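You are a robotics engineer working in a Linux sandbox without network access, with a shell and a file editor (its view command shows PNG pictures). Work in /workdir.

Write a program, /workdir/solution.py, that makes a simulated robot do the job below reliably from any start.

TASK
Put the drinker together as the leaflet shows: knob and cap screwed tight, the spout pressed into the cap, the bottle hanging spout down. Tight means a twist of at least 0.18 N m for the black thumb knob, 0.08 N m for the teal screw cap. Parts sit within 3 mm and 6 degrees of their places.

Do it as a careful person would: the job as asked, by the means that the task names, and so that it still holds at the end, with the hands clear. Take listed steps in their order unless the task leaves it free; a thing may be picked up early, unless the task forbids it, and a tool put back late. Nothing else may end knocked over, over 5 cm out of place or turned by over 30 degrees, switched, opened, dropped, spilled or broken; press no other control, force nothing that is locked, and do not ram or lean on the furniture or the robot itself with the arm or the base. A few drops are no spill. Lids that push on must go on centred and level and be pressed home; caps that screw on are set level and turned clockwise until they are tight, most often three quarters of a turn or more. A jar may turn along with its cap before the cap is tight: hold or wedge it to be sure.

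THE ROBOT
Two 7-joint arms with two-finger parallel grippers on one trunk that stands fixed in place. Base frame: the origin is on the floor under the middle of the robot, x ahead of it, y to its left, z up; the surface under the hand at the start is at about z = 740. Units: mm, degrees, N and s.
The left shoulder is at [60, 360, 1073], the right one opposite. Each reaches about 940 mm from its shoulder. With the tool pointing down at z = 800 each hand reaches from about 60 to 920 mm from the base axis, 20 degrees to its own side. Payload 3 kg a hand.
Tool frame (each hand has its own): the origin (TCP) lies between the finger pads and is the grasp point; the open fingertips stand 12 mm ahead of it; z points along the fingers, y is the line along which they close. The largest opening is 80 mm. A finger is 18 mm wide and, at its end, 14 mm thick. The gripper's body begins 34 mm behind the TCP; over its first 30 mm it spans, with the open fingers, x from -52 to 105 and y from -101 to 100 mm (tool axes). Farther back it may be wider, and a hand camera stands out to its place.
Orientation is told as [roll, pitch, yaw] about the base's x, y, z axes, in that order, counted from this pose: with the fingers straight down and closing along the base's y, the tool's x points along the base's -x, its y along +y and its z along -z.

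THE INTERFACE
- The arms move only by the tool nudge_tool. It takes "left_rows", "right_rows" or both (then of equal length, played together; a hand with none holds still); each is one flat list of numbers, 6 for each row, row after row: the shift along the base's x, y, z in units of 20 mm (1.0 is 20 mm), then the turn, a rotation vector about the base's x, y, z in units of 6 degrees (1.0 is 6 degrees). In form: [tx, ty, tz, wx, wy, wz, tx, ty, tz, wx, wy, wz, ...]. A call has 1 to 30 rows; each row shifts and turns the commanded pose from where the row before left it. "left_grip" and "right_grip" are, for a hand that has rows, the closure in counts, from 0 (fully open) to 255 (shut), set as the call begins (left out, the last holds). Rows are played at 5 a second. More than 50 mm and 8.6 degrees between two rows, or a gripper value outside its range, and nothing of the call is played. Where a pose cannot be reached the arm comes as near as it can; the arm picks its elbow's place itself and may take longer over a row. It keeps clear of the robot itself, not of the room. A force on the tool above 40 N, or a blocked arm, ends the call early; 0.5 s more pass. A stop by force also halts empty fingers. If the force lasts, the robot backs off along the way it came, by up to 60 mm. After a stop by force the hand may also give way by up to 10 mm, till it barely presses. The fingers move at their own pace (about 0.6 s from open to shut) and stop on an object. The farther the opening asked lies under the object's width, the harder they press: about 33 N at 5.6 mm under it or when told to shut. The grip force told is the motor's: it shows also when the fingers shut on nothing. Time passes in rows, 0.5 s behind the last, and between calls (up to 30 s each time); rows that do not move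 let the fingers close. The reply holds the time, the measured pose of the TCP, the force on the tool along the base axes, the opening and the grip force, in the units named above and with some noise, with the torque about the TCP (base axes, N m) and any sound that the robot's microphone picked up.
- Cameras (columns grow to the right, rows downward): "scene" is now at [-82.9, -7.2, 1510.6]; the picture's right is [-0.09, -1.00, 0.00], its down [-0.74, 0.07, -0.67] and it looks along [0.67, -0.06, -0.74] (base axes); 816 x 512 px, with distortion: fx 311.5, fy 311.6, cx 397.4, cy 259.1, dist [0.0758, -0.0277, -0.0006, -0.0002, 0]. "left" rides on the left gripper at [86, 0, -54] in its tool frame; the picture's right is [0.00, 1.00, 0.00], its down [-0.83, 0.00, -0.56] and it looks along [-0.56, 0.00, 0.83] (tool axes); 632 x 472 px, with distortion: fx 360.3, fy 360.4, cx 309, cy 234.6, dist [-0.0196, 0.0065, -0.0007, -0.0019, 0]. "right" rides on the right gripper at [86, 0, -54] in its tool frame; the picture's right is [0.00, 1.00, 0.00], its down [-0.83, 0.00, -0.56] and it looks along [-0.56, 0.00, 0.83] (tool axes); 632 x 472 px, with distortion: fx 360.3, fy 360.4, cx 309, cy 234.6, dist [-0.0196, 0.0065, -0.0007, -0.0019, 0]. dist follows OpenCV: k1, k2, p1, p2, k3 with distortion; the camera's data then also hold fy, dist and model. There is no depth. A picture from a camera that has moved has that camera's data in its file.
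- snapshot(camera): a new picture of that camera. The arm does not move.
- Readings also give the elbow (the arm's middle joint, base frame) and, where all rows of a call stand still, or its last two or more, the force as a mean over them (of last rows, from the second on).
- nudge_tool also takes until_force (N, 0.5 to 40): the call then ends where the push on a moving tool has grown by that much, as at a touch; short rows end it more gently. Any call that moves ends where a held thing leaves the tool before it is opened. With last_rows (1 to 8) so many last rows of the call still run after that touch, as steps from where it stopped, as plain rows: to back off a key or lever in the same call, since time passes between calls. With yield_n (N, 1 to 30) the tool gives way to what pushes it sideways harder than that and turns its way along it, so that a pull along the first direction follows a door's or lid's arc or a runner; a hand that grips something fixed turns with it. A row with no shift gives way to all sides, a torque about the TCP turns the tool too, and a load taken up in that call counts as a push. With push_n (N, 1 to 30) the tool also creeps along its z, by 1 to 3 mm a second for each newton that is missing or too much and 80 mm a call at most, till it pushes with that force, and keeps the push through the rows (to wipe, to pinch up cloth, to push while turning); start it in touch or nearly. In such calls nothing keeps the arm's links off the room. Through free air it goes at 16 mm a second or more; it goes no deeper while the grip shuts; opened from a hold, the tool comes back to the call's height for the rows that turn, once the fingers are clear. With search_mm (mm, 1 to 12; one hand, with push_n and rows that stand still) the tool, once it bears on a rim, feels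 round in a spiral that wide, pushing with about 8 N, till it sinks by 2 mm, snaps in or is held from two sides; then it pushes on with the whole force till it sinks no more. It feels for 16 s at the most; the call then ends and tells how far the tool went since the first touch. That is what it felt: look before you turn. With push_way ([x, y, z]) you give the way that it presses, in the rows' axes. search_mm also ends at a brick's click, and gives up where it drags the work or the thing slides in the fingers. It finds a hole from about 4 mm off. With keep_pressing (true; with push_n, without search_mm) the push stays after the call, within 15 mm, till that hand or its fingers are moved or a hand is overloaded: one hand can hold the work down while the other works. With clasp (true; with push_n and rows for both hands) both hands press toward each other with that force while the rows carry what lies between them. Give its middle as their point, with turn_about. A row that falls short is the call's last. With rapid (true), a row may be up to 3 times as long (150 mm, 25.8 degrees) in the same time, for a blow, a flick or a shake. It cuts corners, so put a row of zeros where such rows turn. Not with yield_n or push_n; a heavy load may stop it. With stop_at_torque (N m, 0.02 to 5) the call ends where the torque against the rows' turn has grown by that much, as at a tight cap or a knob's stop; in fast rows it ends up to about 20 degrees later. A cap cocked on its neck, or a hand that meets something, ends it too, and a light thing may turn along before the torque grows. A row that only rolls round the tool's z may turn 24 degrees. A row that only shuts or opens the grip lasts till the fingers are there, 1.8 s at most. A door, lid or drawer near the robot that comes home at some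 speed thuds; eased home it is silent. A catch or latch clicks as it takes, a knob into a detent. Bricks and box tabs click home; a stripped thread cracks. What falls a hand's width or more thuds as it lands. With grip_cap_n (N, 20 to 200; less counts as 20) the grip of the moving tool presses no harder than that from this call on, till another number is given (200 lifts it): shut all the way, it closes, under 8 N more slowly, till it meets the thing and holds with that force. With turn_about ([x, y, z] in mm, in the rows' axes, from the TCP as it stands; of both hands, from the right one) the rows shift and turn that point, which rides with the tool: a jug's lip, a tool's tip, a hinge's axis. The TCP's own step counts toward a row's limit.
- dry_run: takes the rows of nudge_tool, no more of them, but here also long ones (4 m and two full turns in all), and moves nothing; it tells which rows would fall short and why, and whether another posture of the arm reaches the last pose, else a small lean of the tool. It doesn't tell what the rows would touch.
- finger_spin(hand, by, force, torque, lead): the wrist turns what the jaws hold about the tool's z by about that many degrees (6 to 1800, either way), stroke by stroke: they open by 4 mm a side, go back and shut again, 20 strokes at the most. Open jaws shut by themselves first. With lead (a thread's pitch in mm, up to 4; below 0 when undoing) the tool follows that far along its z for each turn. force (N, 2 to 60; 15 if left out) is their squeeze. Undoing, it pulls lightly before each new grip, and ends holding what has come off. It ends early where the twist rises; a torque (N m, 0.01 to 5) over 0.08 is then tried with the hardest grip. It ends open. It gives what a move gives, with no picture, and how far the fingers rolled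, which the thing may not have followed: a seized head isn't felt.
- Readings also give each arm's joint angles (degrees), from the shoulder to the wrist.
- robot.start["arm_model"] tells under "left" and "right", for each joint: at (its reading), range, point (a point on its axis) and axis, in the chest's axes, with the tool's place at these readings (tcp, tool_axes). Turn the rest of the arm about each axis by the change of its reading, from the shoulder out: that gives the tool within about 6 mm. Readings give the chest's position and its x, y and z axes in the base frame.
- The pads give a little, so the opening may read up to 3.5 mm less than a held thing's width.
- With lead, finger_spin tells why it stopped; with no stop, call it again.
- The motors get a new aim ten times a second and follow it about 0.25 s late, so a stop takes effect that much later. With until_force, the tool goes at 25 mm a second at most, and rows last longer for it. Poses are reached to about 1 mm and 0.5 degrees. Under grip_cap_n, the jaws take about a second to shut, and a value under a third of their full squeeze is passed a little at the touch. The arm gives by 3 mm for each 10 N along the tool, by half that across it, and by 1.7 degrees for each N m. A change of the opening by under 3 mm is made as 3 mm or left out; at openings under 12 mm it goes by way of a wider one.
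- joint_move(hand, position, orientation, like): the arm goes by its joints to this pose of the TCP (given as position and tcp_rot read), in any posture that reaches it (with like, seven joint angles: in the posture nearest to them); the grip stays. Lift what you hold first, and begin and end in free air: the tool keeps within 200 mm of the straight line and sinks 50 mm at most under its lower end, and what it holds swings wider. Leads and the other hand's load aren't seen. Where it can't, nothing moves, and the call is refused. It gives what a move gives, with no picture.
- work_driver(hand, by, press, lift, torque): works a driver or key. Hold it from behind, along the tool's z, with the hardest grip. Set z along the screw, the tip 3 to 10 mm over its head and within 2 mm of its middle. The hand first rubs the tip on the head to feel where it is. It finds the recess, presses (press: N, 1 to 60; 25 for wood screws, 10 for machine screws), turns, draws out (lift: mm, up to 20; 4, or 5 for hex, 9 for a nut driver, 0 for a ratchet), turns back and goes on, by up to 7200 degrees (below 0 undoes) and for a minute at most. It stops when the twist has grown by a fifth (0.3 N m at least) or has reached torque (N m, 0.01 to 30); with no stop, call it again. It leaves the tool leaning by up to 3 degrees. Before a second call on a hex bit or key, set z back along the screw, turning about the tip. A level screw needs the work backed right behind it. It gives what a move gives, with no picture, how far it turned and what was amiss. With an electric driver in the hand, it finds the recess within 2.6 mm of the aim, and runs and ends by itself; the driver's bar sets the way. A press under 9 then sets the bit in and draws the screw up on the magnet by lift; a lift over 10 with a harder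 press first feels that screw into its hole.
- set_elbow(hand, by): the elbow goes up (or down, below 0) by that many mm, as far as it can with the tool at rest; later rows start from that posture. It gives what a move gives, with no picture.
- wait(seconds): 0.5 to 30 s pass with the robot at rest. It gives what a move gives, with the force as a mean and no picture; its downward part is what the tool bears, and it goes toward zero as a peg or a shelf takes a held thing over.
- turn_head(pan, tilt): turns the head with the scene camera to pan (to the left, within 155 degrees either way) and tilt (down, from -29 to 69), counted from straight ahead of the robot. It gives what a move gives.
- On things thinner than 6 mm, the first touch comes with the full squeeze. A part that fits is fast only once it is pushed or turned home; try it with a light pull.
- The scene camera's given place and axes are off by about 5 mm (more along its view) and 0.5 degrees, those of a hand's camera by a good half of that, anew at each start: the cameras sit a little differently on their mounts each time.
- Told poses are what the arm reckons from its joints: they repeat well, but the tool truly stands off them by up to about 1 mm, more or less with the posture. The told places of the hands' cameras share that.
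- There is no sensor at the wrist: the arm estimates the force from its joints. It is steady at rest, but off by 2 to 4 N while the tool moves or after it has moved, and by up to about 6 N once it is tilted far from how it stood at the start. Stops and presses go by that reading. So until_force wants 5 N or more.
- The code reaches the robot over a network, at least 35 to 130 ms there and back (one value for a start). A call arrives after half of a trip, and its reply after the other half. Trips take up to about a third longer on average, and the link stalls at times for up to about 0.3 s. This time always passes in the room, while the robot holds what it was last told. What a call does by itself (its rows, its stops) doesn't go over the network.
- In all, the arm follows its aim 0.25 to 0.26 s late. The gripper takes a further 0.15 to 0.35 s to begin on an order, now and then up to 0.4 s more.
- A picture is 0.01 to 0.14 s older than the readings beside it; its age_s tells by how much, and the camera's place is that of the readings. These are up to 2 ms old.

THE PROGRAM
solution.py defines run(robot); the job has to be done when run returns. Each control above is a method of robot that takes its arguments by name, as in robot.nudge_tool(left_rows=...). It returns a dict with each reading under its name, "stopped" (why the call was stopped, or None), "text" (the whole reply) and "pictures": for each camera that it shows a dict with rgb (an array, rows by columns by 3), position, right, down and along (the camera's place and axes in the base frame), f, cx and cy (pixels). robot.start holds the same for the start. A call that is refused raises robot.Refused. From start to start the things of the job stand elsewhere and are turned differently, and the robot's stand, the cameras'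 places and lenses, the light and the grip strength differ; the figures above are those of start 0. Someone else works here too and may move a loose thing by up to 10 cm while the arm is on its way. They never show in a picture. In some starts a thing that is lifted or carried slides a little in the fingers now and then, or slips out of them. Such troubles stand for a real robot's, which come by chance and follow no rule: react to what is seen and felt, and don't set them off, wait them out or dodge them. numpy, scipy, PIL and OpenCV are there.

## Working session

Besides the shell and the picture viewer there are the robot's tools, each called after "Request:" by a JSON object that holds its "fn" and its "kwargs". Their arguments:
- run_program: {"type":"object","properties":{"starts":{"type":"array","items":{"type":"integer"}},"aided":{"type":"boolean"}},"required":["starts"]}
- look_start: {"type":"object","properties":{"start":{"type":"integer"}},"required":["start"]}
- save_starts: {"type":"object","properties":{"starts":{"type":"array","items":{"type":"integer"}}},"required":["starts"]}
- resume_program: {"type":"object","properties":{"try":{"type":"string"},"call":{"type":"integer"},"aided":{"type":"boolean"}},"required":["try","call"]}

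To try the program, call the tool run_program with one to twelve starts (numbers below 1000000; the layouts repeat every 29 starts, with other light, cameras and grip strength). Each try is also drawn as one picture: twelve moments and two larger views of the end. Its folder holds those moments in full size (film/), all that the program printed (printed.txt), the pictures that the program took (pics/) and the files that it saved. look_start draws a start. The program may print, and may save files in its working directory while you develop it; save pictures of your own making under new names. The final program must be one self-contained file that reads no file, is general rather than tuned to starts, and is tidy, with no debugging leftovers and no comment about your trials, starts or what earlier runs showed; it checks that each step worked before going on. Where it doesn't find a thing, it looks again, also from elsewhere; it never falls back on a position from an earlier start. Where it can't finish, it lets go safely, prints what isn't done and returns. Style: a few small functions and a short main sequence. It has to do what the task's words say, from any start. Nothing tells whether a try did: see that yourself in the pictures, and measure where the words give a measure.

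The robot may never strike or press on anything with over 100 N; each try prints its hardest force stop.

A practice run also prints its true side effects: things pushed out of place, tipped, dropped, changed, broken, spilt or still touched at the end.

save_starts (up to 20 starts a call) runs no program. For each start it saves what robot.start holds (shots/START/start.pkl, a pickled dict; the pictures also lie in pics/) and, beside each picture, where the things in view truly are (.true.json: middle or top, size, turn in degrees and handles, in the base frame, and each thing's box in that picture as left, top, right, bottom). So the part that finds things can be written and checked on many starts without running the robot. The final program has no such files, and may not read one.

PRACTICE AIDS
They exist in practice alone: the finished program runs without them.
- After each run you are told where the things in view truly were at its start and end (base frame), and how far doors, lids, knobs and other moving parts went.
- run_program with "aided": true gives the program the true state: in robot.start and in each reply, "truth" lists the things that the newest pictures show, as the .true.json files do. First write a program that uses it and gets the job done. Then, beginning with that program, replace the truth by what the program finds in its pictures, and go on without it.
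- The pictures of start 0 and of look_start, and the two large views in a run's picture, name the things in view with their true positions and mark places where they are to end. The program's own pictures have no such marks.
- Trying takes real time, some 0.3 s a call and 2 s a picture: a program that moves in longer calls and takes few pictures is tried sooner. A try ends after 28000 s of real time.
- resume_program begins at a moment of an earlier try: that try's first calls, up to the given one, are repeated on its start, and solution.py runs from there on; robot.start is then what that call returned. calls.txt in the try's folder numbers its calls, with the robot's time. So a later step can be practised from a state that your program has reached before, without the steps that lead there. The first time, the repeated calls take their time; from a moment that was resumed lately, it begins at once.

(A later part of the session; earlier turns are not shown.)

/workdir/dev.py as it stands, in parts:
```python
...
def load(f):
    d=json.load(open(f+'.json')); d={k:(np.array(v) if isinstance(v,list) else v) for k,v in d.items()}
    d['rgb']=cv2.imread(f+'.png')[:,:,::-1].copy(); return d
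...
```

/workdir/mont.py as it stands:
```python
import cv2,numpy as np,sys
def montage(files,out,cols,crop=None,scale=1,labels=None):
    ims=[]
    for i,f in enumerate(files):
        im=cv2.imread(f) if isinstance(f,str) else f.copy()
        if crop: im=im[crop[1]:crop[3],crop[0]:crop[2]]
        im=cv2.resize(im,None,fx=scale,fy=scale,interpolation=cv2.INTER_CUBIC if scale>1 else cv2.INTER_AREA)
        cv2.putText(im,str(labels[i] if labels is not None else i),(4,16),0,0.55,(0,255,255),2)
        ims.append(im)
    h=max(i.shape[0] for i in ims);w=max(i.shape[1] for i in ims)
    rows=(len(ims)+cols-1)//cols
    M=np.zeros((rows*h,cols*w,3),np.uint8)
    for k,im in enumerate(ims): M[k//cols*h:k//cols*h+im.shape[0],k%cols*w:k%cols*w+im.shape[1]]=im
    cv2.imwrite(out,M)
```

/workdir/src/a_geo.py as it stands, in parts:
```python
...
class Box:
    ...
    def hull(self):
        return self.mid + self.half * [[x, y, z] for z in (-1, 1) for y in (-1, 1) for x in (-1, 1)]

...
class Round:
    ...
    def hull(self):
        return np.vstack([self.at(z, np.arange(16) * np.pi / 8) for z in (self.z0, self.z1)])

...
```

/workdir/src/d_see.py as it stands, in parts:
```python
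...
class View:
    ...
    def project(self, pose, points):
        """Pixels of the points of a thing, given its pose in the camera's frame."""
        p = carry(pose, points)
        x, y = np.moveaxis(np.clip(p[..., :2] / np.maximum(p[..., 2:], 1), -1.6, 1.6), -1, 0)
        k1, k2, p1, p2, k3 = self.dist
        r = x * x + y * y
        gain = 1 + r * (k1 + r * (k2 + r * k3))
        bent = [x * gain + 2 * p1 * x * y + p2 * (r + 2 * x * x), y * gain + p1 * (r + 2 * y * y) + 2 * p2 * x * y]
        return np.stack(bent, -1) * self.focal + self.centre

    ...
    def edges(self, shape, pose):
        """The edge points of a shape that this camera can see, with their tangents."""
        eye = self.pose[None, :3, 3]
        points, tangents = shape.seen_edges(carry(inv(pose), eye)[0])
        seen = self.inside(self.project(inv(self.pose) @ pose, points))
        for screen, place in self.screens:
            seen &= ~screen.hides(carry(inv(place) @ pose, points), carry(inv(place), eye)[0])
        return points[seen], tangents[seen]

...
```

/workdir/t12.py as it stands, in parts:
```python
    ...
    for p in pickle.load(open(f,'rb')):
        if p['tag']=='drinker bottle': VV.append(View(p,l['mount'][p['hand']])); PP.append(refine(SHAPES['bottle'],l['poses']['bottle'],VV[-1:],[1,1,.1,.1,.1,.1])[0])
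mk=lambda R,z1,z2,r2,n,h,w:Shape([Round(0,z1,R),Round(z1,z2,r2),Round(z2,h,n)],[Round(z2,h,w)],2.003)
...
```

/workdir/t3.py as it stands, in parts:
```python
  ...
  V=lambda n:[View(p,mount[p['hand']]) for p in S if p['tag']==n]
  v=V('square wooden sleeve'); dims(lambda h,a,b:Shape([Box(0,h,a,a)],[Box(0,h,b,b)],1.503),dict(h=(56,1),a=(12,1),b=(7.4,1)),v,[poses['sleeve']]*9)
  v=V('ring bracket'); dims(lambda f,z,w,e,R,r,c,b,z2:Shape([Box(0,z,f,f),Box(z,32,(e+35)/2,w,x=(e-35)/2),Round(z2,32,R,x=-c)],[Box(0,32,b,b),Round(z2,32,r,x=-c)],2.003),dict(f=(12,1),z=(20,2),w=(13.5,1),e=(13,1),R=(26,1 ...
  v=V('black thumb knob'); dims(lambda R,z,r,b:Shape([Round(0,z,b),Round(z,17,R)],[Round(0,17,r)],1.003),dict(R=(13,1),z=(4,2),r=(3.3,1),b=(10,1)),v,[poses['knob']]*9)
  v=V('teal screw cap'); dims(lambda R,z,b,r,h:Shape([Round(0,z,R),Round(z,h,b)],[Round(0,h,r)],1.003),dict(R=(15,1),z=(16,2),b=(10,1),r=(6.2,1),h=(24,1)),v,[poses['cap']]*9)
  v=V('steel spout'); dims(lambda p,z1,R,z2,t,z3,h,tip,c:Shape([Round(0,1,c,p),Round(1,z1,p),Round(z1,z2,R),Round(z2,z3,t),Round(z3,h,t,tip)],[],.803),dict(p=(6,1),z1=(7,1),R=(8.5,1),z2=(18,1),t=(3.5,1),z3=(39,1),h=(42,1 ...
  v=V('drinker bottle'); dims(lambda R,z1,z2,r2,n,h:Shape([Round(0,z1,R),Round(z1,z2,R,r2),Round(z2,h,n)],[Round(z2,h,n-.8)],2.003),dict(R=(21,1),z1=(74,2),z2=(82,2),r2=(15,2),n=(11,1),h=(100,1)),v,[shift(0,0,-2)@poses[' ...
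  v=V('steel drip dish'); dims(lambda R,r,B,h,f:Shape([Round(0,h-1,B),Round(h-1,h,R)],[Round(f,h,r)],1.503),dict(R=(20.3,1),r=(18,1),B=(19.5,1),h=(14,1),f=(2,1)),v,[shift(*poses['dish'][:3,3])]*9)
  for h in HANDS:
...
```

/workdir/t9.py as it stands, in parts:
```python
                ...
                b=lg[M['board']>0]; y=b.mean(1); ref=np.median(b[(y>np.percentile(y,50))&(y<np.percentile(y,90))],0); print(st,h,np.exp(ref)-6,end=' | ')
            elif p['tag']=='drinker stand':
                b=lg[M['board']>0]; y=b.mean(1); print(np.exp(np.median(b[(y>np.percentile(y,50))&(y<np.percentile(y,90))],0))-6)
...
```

View /workdir/v/a.png

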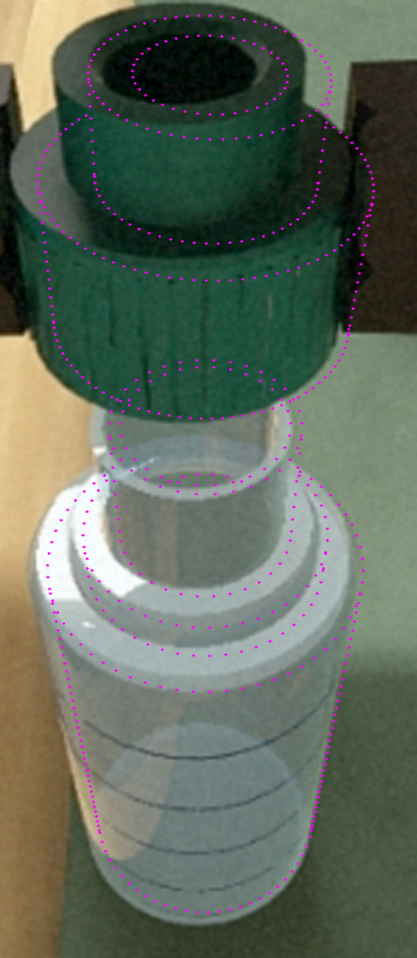

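```bash
cd /workdir; df -h . | tail -1; ls runs/010_start0 runs/010_start0/pics; head -5 runs/010_start0/calls.txt; python3 - <<'E'
import pickle,cv2,numpy as np
S=pickle.load(open('runs/010_start0/shots.pkl','rb'))
import glob
f=sorted(glob.glob('runs/010_start0/pics/*right.png'))
print(f[1],np.abs(cv2.imread(f[1])[:,:,::-1].astype(int)-S[0]['rgb']).max())
st=pickle.load(open('shots/0/start.pkl','rb')); print(st.keys()); print(st['text'])
E
```

```text
/dev/vda        252G  2.0G   80G   3% /
runs/010_start0:
calls.txt
film
film.png
pics
printed.txt
shots.pkl
solution.py

runs/010_start0/pics:
000_left.json
000_left.png
000_right.json
000_right.png
000_scene.json
000_scene.png
010_right.json
010_right.png
013_right.json
013_right.png
016_right.json
016_right.png
019_right.json
019_right.png
025_right.json
025_right.png
028_right.json
028_right.png
031_right.json
031_right.png
1 2.3 s joint_move
2 3.5 s joint_move
3 5.0 s nudge_tool
4 6.2 s joint_move
5 7.8 s nudge_tool
runs/010_start0/pics/010_right.png 0
dict_keys(['stopped', 'text', 'time_s', 'left_position', 'left_tcp_rot', 'left_ft_force', 'left_moment', 'left_opening', 'left_gripper_force', 'left_joint angles', 'left_elbow', 'right_position', 'right_tcp_rot', 'right_ft_force', 'right_moment', 'right_opening', 'right_gripper_force', 'right_joint angles', 'right_elbow', 'chest position', 'chest axes', 'head pan, tilt', 'pictures', 'arm_model'])
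time_s: 0.0
left_position: [528.8, 155.9, 1096.4]
left_tcp_rot: [0.0, 0.0, 0.0]
left_ft_force: [0.0, 0.0, 0.0]
left_moment: [0.0, 0.0, 0.0]
left_opening: 79.9
left_gripper_force: 0.0
left_joint angles: [18.3, -7.3, 5.0, 123.2, 0.7, 64.1, 23.0]
left_elbow: [96.8, 339.9, 1397.1]
right_position: [590.8, -282.9, 1039.8]
right_tcp_rot: [0.0, 0.0, 0.0]
right_ft_force: [0.0, 0.0, 0.0]
right_moment: [0.0, 0.0, 0.0]
right_opening: 79.9
right_gripper_force: 0.0
right_joint angles: [5.7, 0.0, 2.5, 123.4, 0.0, 56.7, 8.3]
right_elbow: [142.0, -348.0, 1388.9]
chest position: [0.1, -0.0, 1073.1]
chest axes: [[1.0, 0.0, 0.0], [0.0, 1.0, 0.0], [0.0, 0.0, 1.0]]
head pan, tilt: [-5.1, 47.7]
```

```bash
cd /workdir; mkdir -p p; cat > p/1_geo.py <<'E'
"""Puts the drinker together: dish, sleeve, bracket, knob, cap, spout, and the bottle hung spout down.

The parts are found by their colours and measured by fitting their edges in the hand cameras' pictures.
Grasps are chosen against a model of everything on the table. Units: mm, degrees, N and N m.
"""
from collections import namedtuple
from functools import cached_property, lru_cache

import cv2
import numpy as np
from scipy.spatial.transform import Rotation


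class Trouble(Exception):
    """A step did not work as planned."""


# ---------------------------------------------------------------- poses (4 x 4)

def shift(x=0.0, y=0.0, z=0.0):
    pose = np.eye(4)
    pose[:3, 3] = x, y, z
    return pose


def turn(x=0.0, y=0.0, z=0.0):
    """A turn by the rotation vector (x, y, z)."""
    pose = np.eye(4)
    pose[:3, :3] = cv2.Rodrigues(np.radians([x, y, z], dtype=float))[0]
    return pose


def twist(six):
    return shift(*six[:3]) @ turn(*six[3:])


def frame(origin, axes):
    pose = shift(*origin)
    pose[:3, :3] = Rotation.from_matrix(np.transpose(axes)).as_matrix()
    return pose


def carry(pose, points):
    return points @ pose[..., :3, :3].swapaxes(-1, -2) + pose[..., None, :3, 3]


def rotvec(pose):
    return Rotation.from_matrix(pose[..., :3, :3]).as_rotvec(degrees=True)


def angle(a, b):
    return np.degrees(np.arccos(np.clip(np.sum(a * b, -1), -1, 1)))


def norm(v):
    return np.sqrt(np.einsum("...i,...i", v, v))


def yaws(step):
    return np.array([turn(z=yaw) for yaw in range(0, 360, step)])


inv = np.linalg.inv
UP = np.array([0.0, 0.0, 1.0])
SAME, DOWN = np.eye(4), turn(y=180)


# ---------------------------------------------------------------- shapes

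class Box:
    def __init__(self, z0, z1, hx, hy, x=0.0, y=0.0):
        self.mid, self.half = np.array([x, y, (z0 + z1) / 2]), np.array([hx, hy, (z1 - z0) / 2])
        self.hull = self.mid + self.half * [[x, y, z] for z in (-1, 1) for y in (-1, 1) for x in (-1, 1)]

    def distance(self, p):
        q = np.abs(p - self.mid) - self.half
        return norm(np.maximum(q, 0)) + np.minimum(np.maximum(np.maximum(q[..., 0], q[..., 1]), q[..., 2]), 0)

    def edges(self, step):
        """Yields the points and the tangents of each edge."""
        for k, tangent in enumerate(np.eye(3)):
            n = max(2, int(2 * self.half[k] / step))
            for corner in self.hull[self.hull[:, k] < self.mid[k]]:
                along = 2 * self.half[k] * (np.arange(n) + 0.5) / n
                yield corner + along[:, None] * tangent, np.tile(tangent, (n, 1))

    def outline(self, step, eye):
        return []


class Round:
    """A cylinder along z."""

    def __init__(self, z0, z1, radius, x=0.0, y=0.0):
        self.z0, self.z1, self.radius, self.foot = z0, z1, radius, np.array([x, y, 0.0])
        self.hull = np.vstack([self.at(z, np.arange(16) * np.pi / 8) for z in (z0, z1)])

    def at(self, z, a):
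        return self.foot + np.stack(np.broadcast_arrays(self.radius * np.cos(a), self.radius * np.sin(a), z), -1)

    def distance(self, p):
        side = norm(p[..., :2] - self.foot[:2]) - self.radius
        end = np.maximum(self.z0 - p[..., 2], p[..., 2] - self.z1)
        return np.sqrt(np.maximum(side, 0) ** 2 + np.maximum(end, 0) ** 2) + np.minimum(np.maximum(side, end), 0)

    def edges(self, step):
        a = np.linspace(0, 2 * np.pi, max(8, int(2 * np.pi * self.radius / step)), endpoint=False)
        for z in (self.z0, self.z1):
            yield self.at(z, a), np.stack([-np.sin(a), np.cos(a), 0 * a], -1)

    def outline(self, step, eye):
        """Yields the two lines along which an eye sees the mantle end."""
        n = max(2, int((self.z1 - self.z0) / step))
        z = self.z0 + (self.z1 - self.z0) * (np.arange(n) + 0.5) / n
        x, y, _ = eye - self.foot
        for side in (-1, 1) if np.hypot(x, y) > self.radius else ():
            yield self.at(z, np.arctan2(y, x) + side * np.arccos(self.radius / np.hypot(x, y))), np.tile(UP, (n, 1))


class Shape:
    """Solids, given by their paint, less holes. Edges are sampled `step` mm apart."""

    def __init__(self, step, holes=(), **paints):
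        self.step, self.holes, self.paints = step, list(holes), paints
        self.solids = sum(paints.values(), [])
        self.hull = np.vstack([solid.hull for solid in self.solids])
        self.mid = (self.hull.min(0) + self.hull.max(0)) / 2
        self.size = norm(self.hull - self.mid).max()
        self.probes = np.vstack([self.hull] + [points for solid in self.solids
                                               for points, _ in solid.edges(3 * step + 2)])

    def distance(self, p, solids=None):
        d = np.min([solid.distance(p) for solid in solids or self.solids], 0)
        return np.max([d] + [-hole.distance(p) for hole in self.holes], 0)

    def middle(self, pose):
        return carry(pose, self.mid[None])[..., 0, :]

    @cached_property
    def creases(self):
        edges = [edge for piece in self.solids + self.holes for edge in piece.edges(self.step)]
        points, tangents = (np.vstack(column) for column in zip(*edges))
        u = np.where(np.abs(tangents[:, 2:]) > 0.5, [1.0, 0, 0], UP)
        a = (np.arange(16)[:, None, None] + 0.5) * np.pi / 8
        solid = (self.distance(points + 0.3 * (np.cos(a) * u + np.sin(a) * np.cross(tangents, u))) < 0).sum(0)
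        return points[solid % 8 != 0], tangents[solid % 8 != 0]

    @cached_property
    def skin(self):
        """Points all over the surface, and the number of each one's paint."""
        step = 0.7 * self.step
        ranges = [np.arange(low + step / 2, high, step) for low, high in zip(self.hull.min(0), self.hull.max(0))]
        grid = np.stack(np.meshgrid(*ranges), -1).reshape(-1, 3)
        points = grid[np.abs(self.distance(grid) + 0.4 * step) < 0.6 * step]
        return points, np.argmin([self.distance(points, solids) for solids in self.paints.values()], 0)

    def hides(self, points, eye):
        """Which points lie behind the shape, as seen from the eye."""
        way = norm(eye - points)
        ray = (eye - points) / way[:, None]
        middle = np.sum((self.mid - points) * ray, 1)
        t, end = np.maximum(middle - self.size, 0.4), np.minimum(middle + self.size, way - 35)
        hit = np.zeros(len(points), bool)
        todo = np.flatnonzero(norm(points + middle[:, None] * ray - self.mid) < self.size)
        for n in range(40):
            todo = todo[~hit[todo] & (t[todo] < end[todo])]
            if not len(todo):
                break
            d = self.distance(points[todo] + t[todo, None] * ray[todo])
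            hit[todo] = d < -0.08
            t[todo] += np.maximum(d, 0.4 + 0.1 * n)
        return hit

    def seen_edges(self, eye):
        lines = [line for solid in self.solids for line in solid.outline(self.step, eye)]
        points, tangents = (np.vstack(column) for column in zip(self.creases, *lines))
        seen = ~self.hides(points, eye)
        return points[seen], tangents[seen]

    def gap(self, poses, other, place, far=30.0):
        """The distance, up to `far`, from this shape at each of its poses to another shape."""
        local, gap = inv(place) @ poses, np.full(len(poses), far)
        near = self.distance(other.middle(inv(local))) < other.size + far
        if near.any():
            gap[near] = np.minimum(other.distance(carry(local[near], self.probes)).min(1),
                                   self.distance(carry(inv(local[near]), other.probes)).min(1))
        return np.minimum(gap, far)
E
cat > p/2_kit.py <<'E'


# ---------------------------------------------------------------- the kit (a part's origin is the middle of its foot)

TABLE_HEIGHT, BOARD_THICKNESS, BOARD_SIZE = 740, 17, np.array([300, 780])
POST_X, RING_X, POST_TOP, STUD_TOP = 39.5, -15.5, 100, 114
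CAP_ON_NECK, CAP_SCREWED, SPOUT_PRESSED, SHOULDER = 93, 89, 105.5, 78

FLOOR = Shape(100, green=[Box(-BOARD_THICKNESS, 0, *BOARD_SIZE / 2)], pine=[Box(-200, -BOARD_THICKNESS, 900, 900)])
FIXTURES = Shape(2, pine=[Box(0, 10, 6, 24, x=68.5), Box(0, 10, 6, 24, x=-68.5), Box(0, 10, 24, 6, y=58.5),
                          Box(0, 10, 24, 6, y=-58.5), Round(0, 15, 6, 49.5, 150), Round(0, 20, 6, 37, 260),
                          Box(0, 22, 4, 22, -37.5, 260), Round(0, 8, 12, 0, -245)])
LEAFLET = Shape(5, white=[Box(0, 300, 40, 220, x=40)])
LEAFLET_LEAN = 27
STAND = Shape(2.5, [Round(14, 17.5, 20.9, RING_X)],
              steel=[Box(2, 13, 62, 52), Round(13, 17.5, 23.5, RING_X), Box(13, 98.6, 7, 7, POST_X),
                     Round(98.6, STUD_TOP, 3, POST_X)])
BOTTLE = [Round(0, SHOULDER, 21), Round(SHOULDER, 84, 15.6), Round(84, 99.5, 11)]


def cap(z):
    return [Round(z, z + 15, 15), Round(z + 15, z + 24, 10)]


def spout(z):
    return dict(red=[Round(z, z + 7.5, 5.9), Round(z + 7.5, z + 18, 8.5)], steel=[Round(z + 18, z + 41, 3.2)])


Grasp = namedtuple("Grasp", "pose width cost")
Part = namedtuple("Part", "shape twins rests grasps")


def grasps(width, spots, cost=0, best=0, ways=(SAME,)):
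    """Pinches at the spots (x, z), from every side round the closing axis; `best` degrees from above is best."""
    return [Grasp(shift(x, 0, z) @ way @ turn(y=tilt) @ DOWN @ shift(z=-3), width,
                  cost + 2 * n + 0.1 * abs(abs(tilt) - best))
            for n, (x, z) in enumerate(spots) for way in ways for tilt in range(-165, 181, 15)]


def rests(*tilts):
    """Ways to lie: turned about y by each tilt and, unless the axis stands upright, in every direction."""
    return [yaw @ turn(y=tilt) for tilt in tilts for yaw in (yaws(15) if tilt % 180 else [SAME])]


ROUND, SQUARE = yaws(15), yaws(90)
PARTS = {
    "bracket": Part(Shape(2, [Box(0, 32, 7.45, 7.45), Round(22, 32, 16.5, -55)],
                          wood=[Box(0, 22, 12, 12), Box(22, 32, 24, 13, -10), Round(22, 32, 26, -55)]),
                    np.array([SAME]),
                    [yaw @ lie for yaw in yaws(15) for lie in (
                        SAME, turn(y=-18), turn(y=-30), turn(y=-15) @ turn(x=20), turn(y=-15) @ turn(x=-20), DOWN,
                        turn(y=12) @ turn(x=90), turn(y=12) @ turn(x=-90))],
                    grasps(26, [(-19, 28), (-8, 28), (2, 28)], ways=yaws(180))
                    + grasps(24, [(0, 9)], 8, ways=yaws(180))
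                    + grasps(52, [(-55, 28)], 8, ways=[turn(z=yaw) for yaw in (0, 30, 150, 180, 210, 330)])
                    + grasps(10, [(-55, 27)], 15, ways=[turn(z=yaw) @ shift(y=20) @ turn(x=-90) @ flip
                                                        for yaw in (0, 45, 90, 135, 180) for flip in yaws(180)])),
    "sleeve": Part(Shape(1.5, [Box(0, 56, 7.45, 7.45)], wood=[Box(0, 56, 12, 12)]),
                   np.vstack([SQUARE, shift(z=56) @ DOWN @ SQUARE]),
                   [turn(z=yaw) for yaw in range(0, 90, 10)] + rests(90)[:12],
                   grasps(24, [(0, 50), (0, 42)])),
    "bottle": Part(Shape(2, [Round(84, 100, 9.5)], blue=BOTTLE), ROUND, rests(0, 90),
                   grasps(42, [(0, 64)], 3) + grasps(22, [(0, 94)])),
    "dish": Part(Shape(1.5, [Round(2, 14, 18.3)], steel=[Round(0, 14, 19.6)]), ROUND, rests(0, 180),
                 grasps(39, [(0, 15), (0, 17)]) + grasps(39, [(0, 0)], best=180)),
    "knob": Part(Shape(1, [Round(0, 17, 3.4)], black=[Round(0, 4, 10), Round(4, 17, 13.2)]), ROUND, rests(0, 90, 180),
                 grasps(26, [(0, 12), (0, 15)]) + grasps(26, [(0, 5)], best=180)),
    "cap": Part(Shape(1, [Round(0, 13, 11.5), Round(14, 24, 6.4)], teal=cap(0)), ROUND, rests(0, 90, 180),
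                grasps(30, [(0, 12), (0, 15)]) + grasps(30, [(0, 4)], best=180)),
    "spout": Part(Shape(0.8, **spout(0)), ROUND, rests(90, 0),
                  grasps(17, [(0, 17)], best=90)),
    "capped bottle": Part(Shape(1.5, [Round(103, 113, 6.4)], blue=BOTTLE, teal=cap(CAP_SCREWED)), ROUND, rests(0, 95),
                          grasps(30, [(0, 101)]) + grasps(42, [(0, 18), (0, 60)], best=180)),
    "filled bottle": Part(Shape(1.5, blue=BOTTLE, teal=cap(CAP_SCREWED), **spout(SPOUT_PRESSED)), ROUND, rests(90, 0),
                          grasps(42, [(0, 18), (0, 45), (0, 62)], best=180)),
}


# ---------------------------------------------------------------- the hands (tool frame)

CAMERA = frame([86, 0, -54], [[0, 1, 0], [-0.83, 0, -0.56], [-0.56, 0, 0.83]])
PAD_EDGES = np.array([[[-8.7, 1.5, -5.1], [-8.8, 7.0, -5.2]], [[8.35, 9.4, -3.5], [8.2, 9.4, 9.5]],
                      [[7.3, 2.0, 11.0], [7.3, 8.5, 11.15]], [[-7.5, 8.0, -5.25], [6.0, 8.0, -5.25]]])
PAD_MIDDLE = np.array([1.0, 4.5, 0.0])


@lru_cache(maxsize=None)
def fingers(opening):
    return Shape(1.5, white=[Box(z0, z1, hx, (y1 - y0) / 2, y=side * (opening + y0 + y1) / 2) for side in (1, -1)
                             for z0, z1, hx, y0, y1 in ((-6, 11.5, 9, 0, 14.5), (-20, -6, 10, 8, 22),
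                                                        (-34, -20, 11, 12, 27))])


HAND = Shape(3, white=[Box(-60, -34, 22, 102), Box(-110, -60, 31, 102), Box(-82, -46, 14, 16, -40),
                       Box(-88, -47, 20, 16, 92), Box(-102, -68, 30, 14, 55), Round(-160, -110, 80),
                       Round(-250, -160, 55)])
E
cat > p/3_chain.py <<'E'


# ---------------------------------------------------------------- the arms' kinematics

EASY_POSTURE = np.array([10.0, 0, 0, 120, 0, 60, -45])


class Chain:
    """Forward and inverse kinematics of one arm, for many poses at once."""

    def __init__(self, model, chest):
        self.zero, self.range = np.array(model["at"]), np.array(model["range"])
        self.points = carry(chest, np.array(model["point"]))
        self.axes = np.array(model["axis"]) @ chest[:3, :3].T
        self.axes /= norm(self.axes)[:, None]
        self.tool = chest @ frame(model["tcp"], model["tool_axes"])

    def forward(self, joints):
        """The tool's poses, and a point and the direction of each joint's axis."""
        pose, points, axes = np.tile(SAME, (len(joints), 1, 1)), [], []
        for point, axis, by in zip(self.points, self.axes, (joints - self.zero).T):
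            points.append(carry(pose, point[None])[:, 0])
            axes.append(pose[:, :3, :3] @ axis)
            step = np.tile(SAME, (len(joints), 1, 1))
            step[:, :3, :3] = Rotation.from_rotvec(by[:, None] * axis, degrees=True).as_matrix()
            step[:, :3, 3] = point - step[:, :3, :3] @ point
            pose = pose @ step
        return pose @ self.tool, np.stack(points, 1), np.stack(axes, 1)

    def solve(self, poses, rounds=50):
        """Joint angles, and how many degrees they keep from their limits (-1: out of reach)."""
        joints, (low, high) = np.tile(EASY_POSTURE, (len(poses), 1)), self.range.T
        for n in range(rounds):
            now, points, axes = self.forward(joints)
            swing = rotvec(poses[:, :3, :3] @ now[:, :3, :3].swapaxes(1, 2))
            miss = np.hstack([(poses - now)[:, :3, 3] / 300, np.radians(swing)])
            jac = np.concatenate([np.cross(axes, now[:, None, :3, 3] - points) / 300, axes], 2)
            wish = np.maximum(low + 30 - joints, 0) - np.maximum(joints - high + 30, 0)
            wish[:, 2] -= 0.3 * joints[:, 2]
            wish *= 0.5 * (n < rounds - 12)
            rest = np.degrees(miss) - np.einsum("nji,nj->ni", jac, wish)
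            step = wish + np.einsum("nij,nj->ni", jac @ inv(jac.swapaxes(1, 2) @ jac + 2e-3 * np.eye(6)), rest)
            joints = np.clip(joints + step / np.maximum(1, np.abs(step).max(1) / 20)[:, None], low, high)
        return joints, np.where(norm(miss) < 0.003, np.minimum(joints - low, high - joints).min(1), -1)
E
cat > p/4_see.py <<'E'


# ---------------------------------------------------------------- pictures

# log(red / green) and log(blue / green), counted from the board's: mean, change with brightness, spread.
MATERIALS = {
    "green": ((-0.01, 0.00), (0.07, 0.09), (0.03, 0.03)),
    "pine": ((0.44, -0.27), (-0.09, 0.17), (0.04, 0.04)),
    "wood": ((0.59, -0.53), (-0.11, 0.25), (0.06, 0.10)),
    "grey": ((0.27, 0.07), (-0.01, 0.00), (0.05, 0.06)),
    "blue": ((0.07, 0.20), (0.08, 0.06), (0.05, 0.04)),
    "teal": ((-0.90, 0.08), (0.10, 0.07), (0.28, 0.06)),
    "red": ((0.95, -0.19), (-0.20, 0.02), (0.16, 0.08)),
}


def sample(image, pixels):
    return cv2.remap(image, pixels.astype(np.float32), None, cv2.INTER_LINEAR, borderMode=cv2.BORDER_REPLICATE)


class View:
    """A picture with the true pose of its camera, that camera's colour of the board, and what stands in the way."""

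    def __init__(self, picture, mount=SAME, green=None, screens=()):
        self.pose = frame(picture["position"], [picture[key] for key in ("right", "down", "along")]) @ mount
        self.eye, self.green, self.screens = self.pose[:3, 3], green, list(screens)
        self.focal = np.array([picture["f"], picture.get("fy", picture["f"])])
        self.centre = np.array([picture["cx"], picture["cy"]])
        self.dist = np.array(picture.get("dist", np.zeros(5)), float)
        self.rgb = np.asarray(picture["rgb"], np.float32)
        self.light = cv2.GaussianBlur(((self.rgb + 8) / 100) ** 2, (0, 0), 0.7)
        self.log = np.log(cv2.GaussianBlur(self.rgb, (0, 0), 1.0) + 6)
        self.limit = np.array(self.rgb.shape[1::-1]) - 1

    def project(self, pose, points):
        """Pixels of the points of a thing, given its pose in the camera's frame."""
        p = carry(pose, points)
        x, y = np.moveaxis(np.clip(p[..., :2] / np.maximum(p[..., 2:], 1), -1.6, 1.6), -1, 0)
        k1, k2, p1, p2, k3 = self.dist
        r = x * x + y * y
        gain = 1 + np.minimum(r, 2.5) * (k1 + np.minimum(r, 2.5) * (k2 + r * k3))
        bent = [x * gain + 2 * p1 * x * y + p2 * (r + 2 * x * x), y * gain + p1 * (r + 2 * y * y) + 2 * p2 * x * y]
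        return np.stack(bent, -1) * self.focal + self.centre

    def pixels(self, points, pose=SAME):
        return self.project(inv(self.pose) @ pose, points)

    def points(self, pixels, height):
        """Where the pixels' rays meet a level plane."""
        flat = ((np.asarray(pixels, float) - self.centre) / self.focal).reshape(-1, 1, 2)
        flat = cv2.undistortPoints(flat, np.eye(3), self.dist)[:, 0]
        rays = np.c_[flat, np.ones(len(flat))] @ self.pose[:3, :3].T
        return self.eye + rays * (height - self.eye[2]) / np.minimum(rays[:, 2:], -0.05)

    def inside(self, pixels):
        return ((pixels > 3) & (pixels < self.limit - 3)).all(-1)

    @cached_property
    def paints(self):
        """For each paint, how likely each pixel shows it."""
        log = self.log - np.float32(self.green)
        bright = log[..., 1]
        tint, noise = log[..., ::2] - bright[..., None], 1.2 * np.exp(-self.log[..., ::2])
        odds = {}
        for name, (mean, slope, spread) in MATERIALS.items():
            spread = np.hypot(np.float32(spread), noise)
            miss = norm((tint - np.float32(mean) - np.float32(slope) * np.maximum(bright, -1.4)[..., None]) / spread)
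            odds[name] = (1 + miss ** 2 / 6) ** -4 / (spread[..., 0] * spread[..., 1])
        total = sum(odds.values()) + 0.02
        paints = {name: share / total for name, share in odds.items()}
        return dict(paints, black=paints["grey"] * np.clip(-0.2 - 2 * bright, 0, 1),
                    steel=paints["grey"] * np.clip(3.4 + 2 * bright, 0, 1))

    def covered(self):
        """A mask of the pixels that show the screens."""
        mask = np.zeros(self.rgb.shape[:2], np.uint8)
        for shape, pose in self.screens:
            for solid in shape.solids:
                if carry(inv(self.pose) @ pose, solid.hull)[:, 2].min() > 15:
                    cv2.fillConvexPoly(mask, cv2.convexHull(np.int32(self.pixels(solid.hull, pose).round())), 1)
        return cv2.dilate(mask, np.ones((5, 5))) > 0

    def evidence(self, shape):
        """One layer for each paint of the shape: 1 where a pixel has it, -1 where not, 0 behind the screens."""
        return np.dstack([2 * self.paints[name] - 1 for name in shape.paints]) * ~self.covered()[..., None]

    def stamp(self, shape, pose, scale):
        """The shape's paints as layers of a small picture, and the place of its corner."""
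        points, paint = shape.skin
        order = np.argsort(-carry(inv(self.pose) @ pose, points)[:, 2])
        pixels = np.int32((self.pixels(points[order], pose) + 0.5) * scale + 1000) - 1000
        corner = pixels.min(0)
        labels = np.full((pixels.max(0) - corner + 1)[::-1], -1)
        labels[pixels[:, 1] - corner[1], pixels[:, 0] - corner[0]] = paint[order]
        return np.float32(labels[..., None] == np.arange(len(shape.paints))), corner

    def edges(self, shape, pose):
        """The edge points of a shape that this camera can see, with their tangents."""
        points, tangents = shape.seen_edges(carry(inv(pose), self.eye[None])[0])
        seen = self.inside(self.pixels(points, pose))
        for screen, place in self.screens:
            seen &= ~screen.hides(carry(inv(place) @ pose, points), carry(inv(place), self.eye[None])[0])
        return points[seen], tangents[seen]

    def match(self, pose, points, tangents, reach):
        """For each edge point: its normal in the picture, the way along it to the best step, and how clear that is."""
        at = self.project(pose, points)
        along = self.project(pose, points + 0.2 * tangents) - at
        along /= norm(along)[:, None] + 1e-9
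        normal = along[:, ::-1] * [1, -1]
        offsets = np.arange(-reach - 1, reach + 1.1, 0.5)
        line = at[:, None] + offsets[:, None] * normal[:, None]
        profile = sum(sample(self.light, line + k * along[:, None]) for k in (-1.5, 0, 1.5)) / 3
        slope = norm(profile[:, 2:] - profile[:, :-2])
        before, here, after = slope[:, :-2], slope[:, 1:-1], slope[:, 2:]
        where = offsets[2:-2] + 0.25 * (before - after) / np.minimum(before - 2 * here + after, -1e-6)
        step = 10 * norm(profile[:, 3:-1] ** 0.25 - profile[:, 1:-3] ** 0.25)
        clear = step ** 2 / (step ** 2 + 0.35 ** 2) * ((here >= before) & (here > after))
        best = np.arange(len(at)), np.argmax(clear * step ** 0.3 * np.exp(-(where / reach) ** 2), 1)
        return normal, np.clip(where[best], -reach, reach), clear[best]


# ---------------------------------------------------------------- fitting shapes to pictures

Fit = namedtuple("Fit", "score pose")


def adjust(sights, spread, reaches):
    """Fits a twist, of the given spread about zero, so that edges fall on steps in the pictures.

    A sight is a view, edge points with tangents, and the poses that the twist stands between to bring the points
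    into the camera's frame. Returns the twist and the share of the points that found their step.
    """
    spread = np.asarray(spread, float)
    x, share = np.zeros(6), 0.0
    for reach in reaches:
        matrix, vector, hits = np.diag(spread ** -2), -x / spread ** 2, [np.zeros(1)]
        twists = np.array([twist(x + d) for d in 0.01 * np.eye(7, 6)])
        for view, (points, tangents), before, after in sights:
            if len(points) > 2:
                poses = before @ twists @ after
                normal, off, clear = view.match(poses[-1], points, tangents, reach)
                moved = view.project(poses, points)
                jac = np.sum((moved[:-1] - moved[-1]) * normal, 2) / 0.01
                weight = clear / (1 + (off / (0.35 * reach)) ** 2)
                matrix, vector = matrix + (jac * weight) @ jac.T, vector + (jac * weight) @ off
                hits.append(clear * np.exp(-(off / 1.2) ** 2))
        x, share = x + np.linalg.solve(matrix, vector), np.concatenate(hits).mean()
    return twist(x), share


def refine(shape, pose, views, spread, axes=SAME, reaches=(7, 5, 4, 3, 2, 2)):
    """The pose whose edges fit the views best; spread is its freedom along and about the axes."""
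    pivot = frame(shape.middle(pose), axes[:3, :3].T)
    sights = [(view, view.edges(shape, pose), inv(view.pose) @ pivot, inv(pivot) @ pose) for view in views]
    change, share = adjust(sights, spread, reaches)
    return Fit(share, pivot @ change @ inv(pivot) @ pose)


class Colours:
    """Compares the colours in a view with a shape's, at a scale that suits the shape near a given point."""

    def __init__(self, view, shape, point):
        self.view, self.shape = view, shape
        self.scale = min(1.0, norm(point - view.eye) / view.focal[0] / (1.1 * shape.step))
        layers = cv2.resize(view.evidence(shape), None, fx=self.scale, fy=self.scale, interpolation=cv2.INTER_AREA)
        self.layers = np.pad(np.atleast_3d(layers), ((200, 200), (200, 200), (0, 0)))

    def slide(self, pose, reach=0):
        """The best sum of evidence within `reach` pixels, the way there, and the shape's area."""
        stamp, corner = self.view.stamp(self.shape, pose, self.scale)
        reach = int(reach * self.scale)
        (left, top), (height, width) = np.maximum(corner + 200 - reach, 0), np.add(stamp.shape[:2], 2 * reach)
        window = self.layers[top:top + height, left:left + width]
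        if window.shape[:2] != (height, width):
            return 0.0, np.zeros(2), 1.0
        _, total, _, at = cv2.minMaxLoc(cv2.matchTemplate(window, stamp, cv2.TM_CCORR))
        return total, np.subtract(at, reach) / self.scale, stamp.sum()

    def fill(self, pose):
        """1 if the shape at this pose has its colours all over, 0 if nowhere."""
        total, _, area = self.slide(pose)
        return 0.5 + 0.5 * total / area


def settle(shape, pose, stand):
    """Lets a shape down onto the table, the board or the stand's base."""
    x, y, z = np.abs(carry(inv(stand) @ pose, shape.probes) + [0, 0, 1000]).T
    ground = np.select([(x < 60) & (y < 50), (x < BOARD_SIZE[0] / 2 - 2) & (y < BOARD_SIZE[1] / 2 - 2)],
                       [14, 0], -BOARD_THICKNESS)
    return shift(z=(ground + 1000 - z).max()) @ pose


def patches(view, shape, stand, count):
    """Pixels in the middle of the patches on the table that have the shape's main paint."""
    width = int(0.8 * shape.size * view.focal[0] / (view.eye[2] - stand[2, 3])) | 1
    blobs = cv2.blur(np.maximum(view.evidence(shape)[..., 0], 0), (width, width))
    for _ in range(4 * count):
        _, strength, _, pixel = cv2.minMaxLoc(blobs)
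        if strength < 0.08 or not count:
            return
        cv2.circle(blobs, pixel, 2 * width, 0, -1)
        x, y, _ = carry(inv(stand), view.points([pixel], stand[2, 3]))[0]
        if -240 < x < 330 and abs(y) < 500:
            count -= 1
            yield np.array(pixel, float)


def guesses(view, shape, lies, pixel, stand, count):
    """The resting poses near a pixel that agree best with the colours there."""
    point = view.points([pixel], stand[2, 3] + shape.mid[2])[0]
    colours, found = Colours(view, shape, point), []
    for lie in lies:
        pose, way, reach = lie, pixel, 0.8 * shape.size * view.focal[0] / norm(point - view.eye)
        pose = settle(shape, shift(*point - shape.middle(pose)) @ pose, stand)
        total, way, _ = colours.slide(pose, reach)
        target = view.pixels(shape.middle(pose)[None]) + way
        for _ in range(2):
            middle = shape.middle(pose)
            pose = settle(shape, shift(*view.points(target, middle[2])[0] - middle) @ pose, stand)
        found.append(Fit(total, pose))
    return [fit.pose for fit in sorted(found, key=lambda fit: -fit.score)[:count] if fit.score > 0]


def judge(shape, poses, views, spread, axes=SAME):
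    """Refines each pose; returns the one whose edges and colours agree best with the views."""
    best = Fit(0.0, None)
    for pose in poses:
        share, pose = refine(shape, pose, views, spread, axes)
        if share > best.score:
            share, pose = refine(shape, pose, views, spread, axes, (3, 2, 2))
            fills = [Colours(view, shape, shape.middle(pose)).fill(pose) for view in views]
            best = max(best, Fit(share * max(fills), pose), key=lambda fit: fit.score)
    return best


def find(part, views, stand, spread, patch_count=3, guess_count=4):
    """Searches the views for a part that rests on the table."""
    poses = [pose for view in views for pixel in patches(view, part.shape, stand, patch_count)
             for pose in guesses(view, part.shape, part.rests, pixel, stand, guess_count)]
    return judge(part.shape, poses, views, spread)


def calibrate(sightings):
    """The error of a hand camera's mount, from views of the hand's own pads: (view, tool pose, opening)."""
    grid = np.stack(np.meshgrid(*[np.arange(-8, 8.1, step) for step in (0.5, 0.5, 2)]), -1).reshape(-1, 1, 3)
    sights, contrast = [], 0
    for view, tool, opening in sightings:
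        mirror = np.array([[[1, 1, 1]], [[1, -1, 1]]])
        points = np.linspace(PAD_EDGES[:, 0], PAD_EDGES[:, 1], 8).reshape(-1, 3)
        tangents = np.tile(PAD_EDGES[:, 1] - PAD_EDGES[:, 0], (8, 1)) / 10
        dark, bright, points = (np.vstack((points + step * (points - PAD_MIDDLE) + [0, opening / 2, 0]) * mirror)
                                for step in (-0.1, 0.1, 0))
        seen = inv(view.pose) @ tool
        dark, bright = (sample(view.log[..., 1], view.project(SAME, carry(seen, side) + grid)) for side in (dark, bright))
        contrast += np.tanh(bright - dark).sum(1)
        sights.append((view, (points, np.vstack(tangents * mirror)), seen))
    start = shift(*grid[np.argmax(contrast), 0])
    change, share = adjust([(view, edges, SAME, start @ seen) for view, edges, seen in sights],
                           [2, 2, 2, 0.1, 0.1, 0.1], (4, 3, 2, 2))
    return Fit(share, inv(change @ start))
E
cat > lib.py <<'E'
import os,glob,time,sys,pickle
for _f in sorted(glob.glob('/workdir/p/[0-9]*.py')): exec(compile(open(_f).read(),_f,'exec'))
from mont import montage
np.set_printoptions(precision=2,suppress=True,linewidth=200)
NAMES={'drinker stand':'stand','teal screw cap':'cap','steel spout':'spout','drinker bottle':'bottle','ring bracket':'bracket','square wooden sleeve':'sleeve','steel drip dish':'dish','black thumb knob':'knob'}
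def draw(view,things,s=3,pad=15,gamma=.75,full=False):
    px=np.vstack([view.pixels(sh.hull,P) for sh,P in things])
    lo=np.clip(px.min(0)-pad,0,view.limit).astype(int); hi=np.clip(px.max(0)+pad,0,view.limit).astype(int)
    if full: lo=np.zeros(2,int); hi=view.limit
    if (hi-lo).min()<4: return np.zeros((20,20,3),np.uint8)
    if s>20: s=s/(hi-lo).max()
    im=(255*(view.rgb[lo[1]:hi[1],lo[0]:hi[0],::-1]/255)**gamma).astype(np.uint8)
    im=cv2.resize(im,None,fx=s,fy=s,interpolation=cv2.INTER_CUBIC)
    for sh,P in things:
        p,t=view.edges(sh,P)
        for u in (view.pixels(p,P)-lo+.5)*s-.5: cv2.circle(im,tuple(np.round(u*16).astype(int)),10,(255,0,255),-1,cv2.LINE_AA,4)
    return cv2.rotate(im,cv2.ROTATE_180)
E
cat > t13.py <<'E'
from lib import *
L=pickle.load(open('v/labels.pkl','rb'))
S=pickle.load(open('runs/010_start0/shots.pkl','rb'))
for p in S:
    f=calibrate([(View(p),p['tool'],p['opening'])]); print(f.pose[:3,3],round(f.score,2))
for f,l in L.items():
    S=pickle.load(open(f,'rb'))
    for h in('left','right'):
        t=time.time();G=[(View(p),p['tool'],p['opening']) for p in S if p['hand']==h and p['tag'] in('fingers','survey')]
        r=calibrate(G); one=np.array([calibrate([g]).pose[:3,3] for g in G])
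        print(f[5:16],h[0],r.pose[:3,3],round(r.score,2),'old',l['mount'][h][:3,3],'single dev',np.abs(one-r.pose[:3,3]).max(0))
E
python3 t13.py
```

```text
[-2.84 -0.48  8.86] 0.93
[-2.97 -1.14  7.79] 0.93
[-2.88 -0.9   7.63] 0.91
[-2.08 -0.12  8.07] 0.94
[-2.8   0.11  8.37] 0.92
[-2.9  -0.13  8.  ] 0.93
[-2.68 -0.28  8.81] 0.93
008_start10 l [ 0.08 -3.23 -7.25] 0.76 old [-0.09 -5.68 -3.2 ] single dev [0.27 0.35 0.11]
008_start10 r [0.39 0.63 6.93] 0.73 old [ 3.49 -1.6  -0.33] single dev [0.71 0.1  0.14]
008_start13 l [-4.78 -0.15  1.23] 0.83 old [-4.72 -0.13  1.21] single dev [0.09 0.26 0.08]
008_start13 r [1.22 0.85 1.62] 0.9 old [1.41 0.83 1.59] single dev [0.29 0.12 0.08]
008_start19 l [ 1.89 -0.35  1.74] 0.8 old [ 1.84 -0.35  1.73] single dev [0.11 0.17 0.44]
008_start19 r [2.21 1.61 0.12] 0.8 old [2.5  1.6  0.14] single dev [0.53 0.06 0.12]
008_start21 l [-1.28 -2.35 -1.33] 0.8 old [-0.99 -2.37 -1.34] single dev [0.6  0.05 0.29]
008_start21 r [ 1.64 -2.03  0.79] 0.69 old [ 1.46 -2.    0.84] single dev [0.42 0.09 0.52]
008_start25 l [1.21 5.78 1.16] 0.95 old [1.22 5.77 1.13] single dev [0.05 0.06 0.13]
008_start25 r [-1.51  0.24 -3.98] 0.81 old [-1.41  0.19 -3.99] single dev [0.25 0.27 0.26]
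008_start6/ l [4.49 0.02 1.98] 0.86 old [4.65 0.03 1.95] single dev [0.31 0.07 0.19]
008_start6/ r [-0.47  1.14  1.4 ] 0.83 old [-0.84  1.15  1.43] single dev [0.44 0.17 0.11]
009_start30 l [-0.82 -0.58 -0.31] 0.9 old [-0.83 -0.58 -0.35] single dev [0.05 0.14 0.15]
009_start30 r [-0.22 -0.19 10.74] 0.79 old [ 0.04 -4.15 -0.76] single dev [1.55 0.92 1.69]
009_start32 l [-0.07  0.74 -0.31] 0.85 old [-0.22  0.7  -0.36] single dev [0.15 0.23 0.25]
009_start32 r [ 0.46 -1.11  3.02] 0.78 old [ 0.59 -1.15  2.96] single dev [0.54 0.44 0.42]
009_start36 l [-0.33 -2.2  -2.92] 0.91 old [-0.45 -2.24 -2.98] single dev [0.07 0.18 0.24]
009_start36 r [ 0.28  1.81 -2.18] 0.87 old [ 0.31  1.8  -2.2 ] single dev [0.08 0.2  0.1 ]
009_start37 l [-0.24  1.14 -4.16] 0.84 old [-0.61  1.15 -4.13] single dev [0.57 0.17 0.33]
009_start37 r [-0.19 -0.83  4.65] 0.76 old [-0.42 -0.87  4.63] single dev [0.26 0.51 0.58]
009_start41 l [-0.16 -0.5   0.26] 0.75 old [-0.27 -0.47  0.3 ] single dev [0.09 0.12 0.27]
009_start41 r [4.09 2.65 4.84] 0.83 old [4.11 2.55 4.77] single dev [0.06 0.23 0.16]
009_start46 l [-0.22 -1.09  0.2 ] 0.79 old [-0.7  -1.13  0.17] single dev [0.68 0.1  0.13]
009_start46 r [-1.93 -0.79  0.25] 0.78 old [-2.17 -0.79  0.19] single dev [0.44 0.06 0.4 ]
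009_start49 l [0.86 0.41 1.22] 0.87 old [0.81 0.37 1.22] single dev [0.08 0.17 0.44]
009_start49 r [-2.79 -1.84  0.98] 0.76 old [-3.13 -1.82  1.04] single dev [0.6  0.14 0.41]
009_start53 l [-1.06  2.51  0.22] 0.92 old [-1.15  2.45  0.2 ] single dev [0.21 0.13 0.38]
009_start53 r [0.4  1.   3.95] 0.86 old [0.25 0.98 3.91] single dev [0.18 0.17 0.26]
```

```bash
cd /workdir; sed -i 's/np.arange(-8, 8.1, step) for step in (0.5, 0.5, 2)/np.arange(-16, 17) * step for step in (0.6, 0.6, 1)/' p/4_see.py
cat > t14.py <<'E'
from lib import *
L=pickle.load(open('v/labels.pkl','rb'))
def board_green(view,stand):
    g=np.stack(np.meshgrid(np.arange(-130,131,10),np.arange(-370,371,10),[0]),-1).reshape(-1,3)
    u=view.pixels(g,stand); b=sample(view.log,u[view.inside(u)][None])[0]
    b=b[b[:,1]>b[:,0]+.08]; y=b.mean(1)
    return np.median(b[(y>np.percentile(y,50))&(y<np.percentile(y,90))],0)
ims=[];lab=[]
for f,l in list(L.items())[int(sys.argv[1]):int(sys.argv[2])]:
    S=pickle.load(open(f,'rb')); M={};G={};stand=l['poses']['stand']; st=f.split('start')[1].split('/')[0]
    for h in('left','right'):
        M[h]=calibrate([(View(p),p['tool'],p['opening']) for p in S if p['hand']==h and p['tag'] in('fingers','survey')]).pose
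        G[h]=board_green(View([p for p in S if p['hand']==h][0],M[h]),stand)
    known=[(STAND,stand)]
    mk=lambda p:View(p,M[p['hand']],G[p['hand']],[(fingers(80),p['tool'])])
    V=[mk(p) for p in S if p['tag']=='survey']; out=st
    for n in list(PARTS)[:7]:
        for v in V: v.screens=v.screens[:1]+known
        t=time.time(); r=find(PARTS[n],V,stand,[3,3,1.5,4,4,10]); t=time.time()-t
        sh=PARTS[n].shape; c=[x for k,x in l['truth'].items() if NAMES.get(k)==n][0]
        if r.pose is None: out+=f' | {n} NONE'; continue
        e=norm(sh.middle(r.pose)-c['centre']); out+=f" | {n} {r.score:.2f} e{e:.1f} a{angle(r.pose[:3,2],UP):.0f}/{c['tilt']} {t:.1f}s"
        known=known+[(sh,r.pose)]
        if e>4 or r.score<.3:
            for v in V: v.screens=v.screens[:1]; ims.append(draw(v,[(sh,r.pose)],170)); lab.append(f'{st} {n} {r.score:.2f}')
    print(out)
if ims: montage(ims,sys.argv[3],8,labels=lab)
E
export OMP_NUM_THREADS=1; python3 t14.py 0 7 v/a.png & python3 t14.py 7 14 v/b.png; wait
```

```text
Traceback (most recent call last):
  File "/workdir/t14.py", line 12, in <module>
    M[h]=calibrate([(View(p),p['tool'],p['opening']) for p in S if p['hand']==h and p['tag'] in('fingers','survey')]).pose
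         ~~~~~~~~~^^^^^^^^^^^^^^^^^^^^^^^^^^^^^^^^^^^^^^^^^^^^^^^^^^^^^^^^^^^^^^^^^^^^^^^^^^^^^^^^^^^^^^^^^^^^^^^^^^^
  File "/workdir/p/4_see.py", line 255, in calibrate
    dark, bright = (sample(view.log[..., 1], view.project(SAME, carry(seen, side) + grid)) for side in (dark, bright))
    ^^^^^^^^^^^^
  File "/workdir/p/4_see.py", line 255, in <genexpr>
    dark, bright = (sample(view.log[..., 1], view.project(SAME, carry(seen, side) + grid)) for side in (dark, bright))
                    ~~~~~~^^^^^^^^^^^^^^^^^^^^^^^^^^^^^^^^^^^^^^^^^^^^^^^^^^^^^^^^^^^^^^^^
  File "/workdir/p/4_see.py", line 18, in sample
    return cv2.remap(image, pixels.astype(np.float32), None, cv2.INTER_LINEAR, borderMode=cv2.BORDER_REPLICATE)
           ~~~~~~~~~^^^^^^^^^^^^^^^^^^^^^^^^^^^^^^^^^^^^^^^^^^^^^^^^^^^^^^^^^^^^^^^^^^^^^^^^^^^^^^^^^^^^^^^^^^^
cv2.error: OpenCV(4.12.0) /io/opencv/modules/imgproc/src/imgwarp.cpp:1713: error: (-215:Assertion failed) dst.cols < SHRT_MAX && dst.rows < SHRT_MAX && src.cols < SHRT_MAX && src.rows < SHRT_MAX in function 'remap'

Traceback (most recent call last):
  File "/workdir/t14.py", line 12, in <module>
    M[h]=calibrate([(View(p),p['tool'],p['opening']) for p in S if p['hand']==h and p['tag'] in('fingers','survey')]).pose
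         ~~~~~~~~~^^^^^^^^^^^^^^^^^^^^^^^^^^^^^^^^^^^^^^^^^^^^^^^^^^^^^^^^^^^^^^^^^^^^^^^^^^^^^^^^^^^^^^^^^^^^^^^^^^^
  File "/workdir/p/4_see.py", line 255, in calibrate
    dark, bright = (sample(view.log[..., 1], view.project(SAME, carry(seen, side) + grid)) for side in (dark, bright))
    ^^^^^^^^^^^^
  File "/workdir/p/4_see.py", line 255, in <genexpr>
    dark, bright = (sample(view.log[..., 1], view.project(SAME, carry(seen, side) + grid)) for side in (dark, bright))
                    ~~~~~~^^^^^^^^^^^^^^^^^^^^^^^^^^^^^^^^^^^^^^^^^^^^^^^^^^^^^^^^^^^^^^^^
  File "/workdir/p/4_see.py", line 18, in sample
    return cv2.remap(image, pixels.astype(np.float32), None, cv2.INTER_LINEAR, borderMode=cv2.BORDER_REPLICATE)
           ~~~~~~~~~^^^^^^^^^^^^^^^^^^^^^^^^^^^^^^^^^^^^^^^^^^^^^^^^^^^^^^^^^^^^^^^^^^^^^^^^^^^^^^^^^^^^^^^^^^^
cv2.error: OpenCV(4.12.0) /io/opencv/modules/imgproc/src/imgwarp.cpp:1713: error: (-215:Assertion failed) dst.cols < SHRT_MAX && dst.rows < SHRT_MAX && src.cols < SHRT_MAX && src.rows < SHRT_MAX in function 'remap'
```

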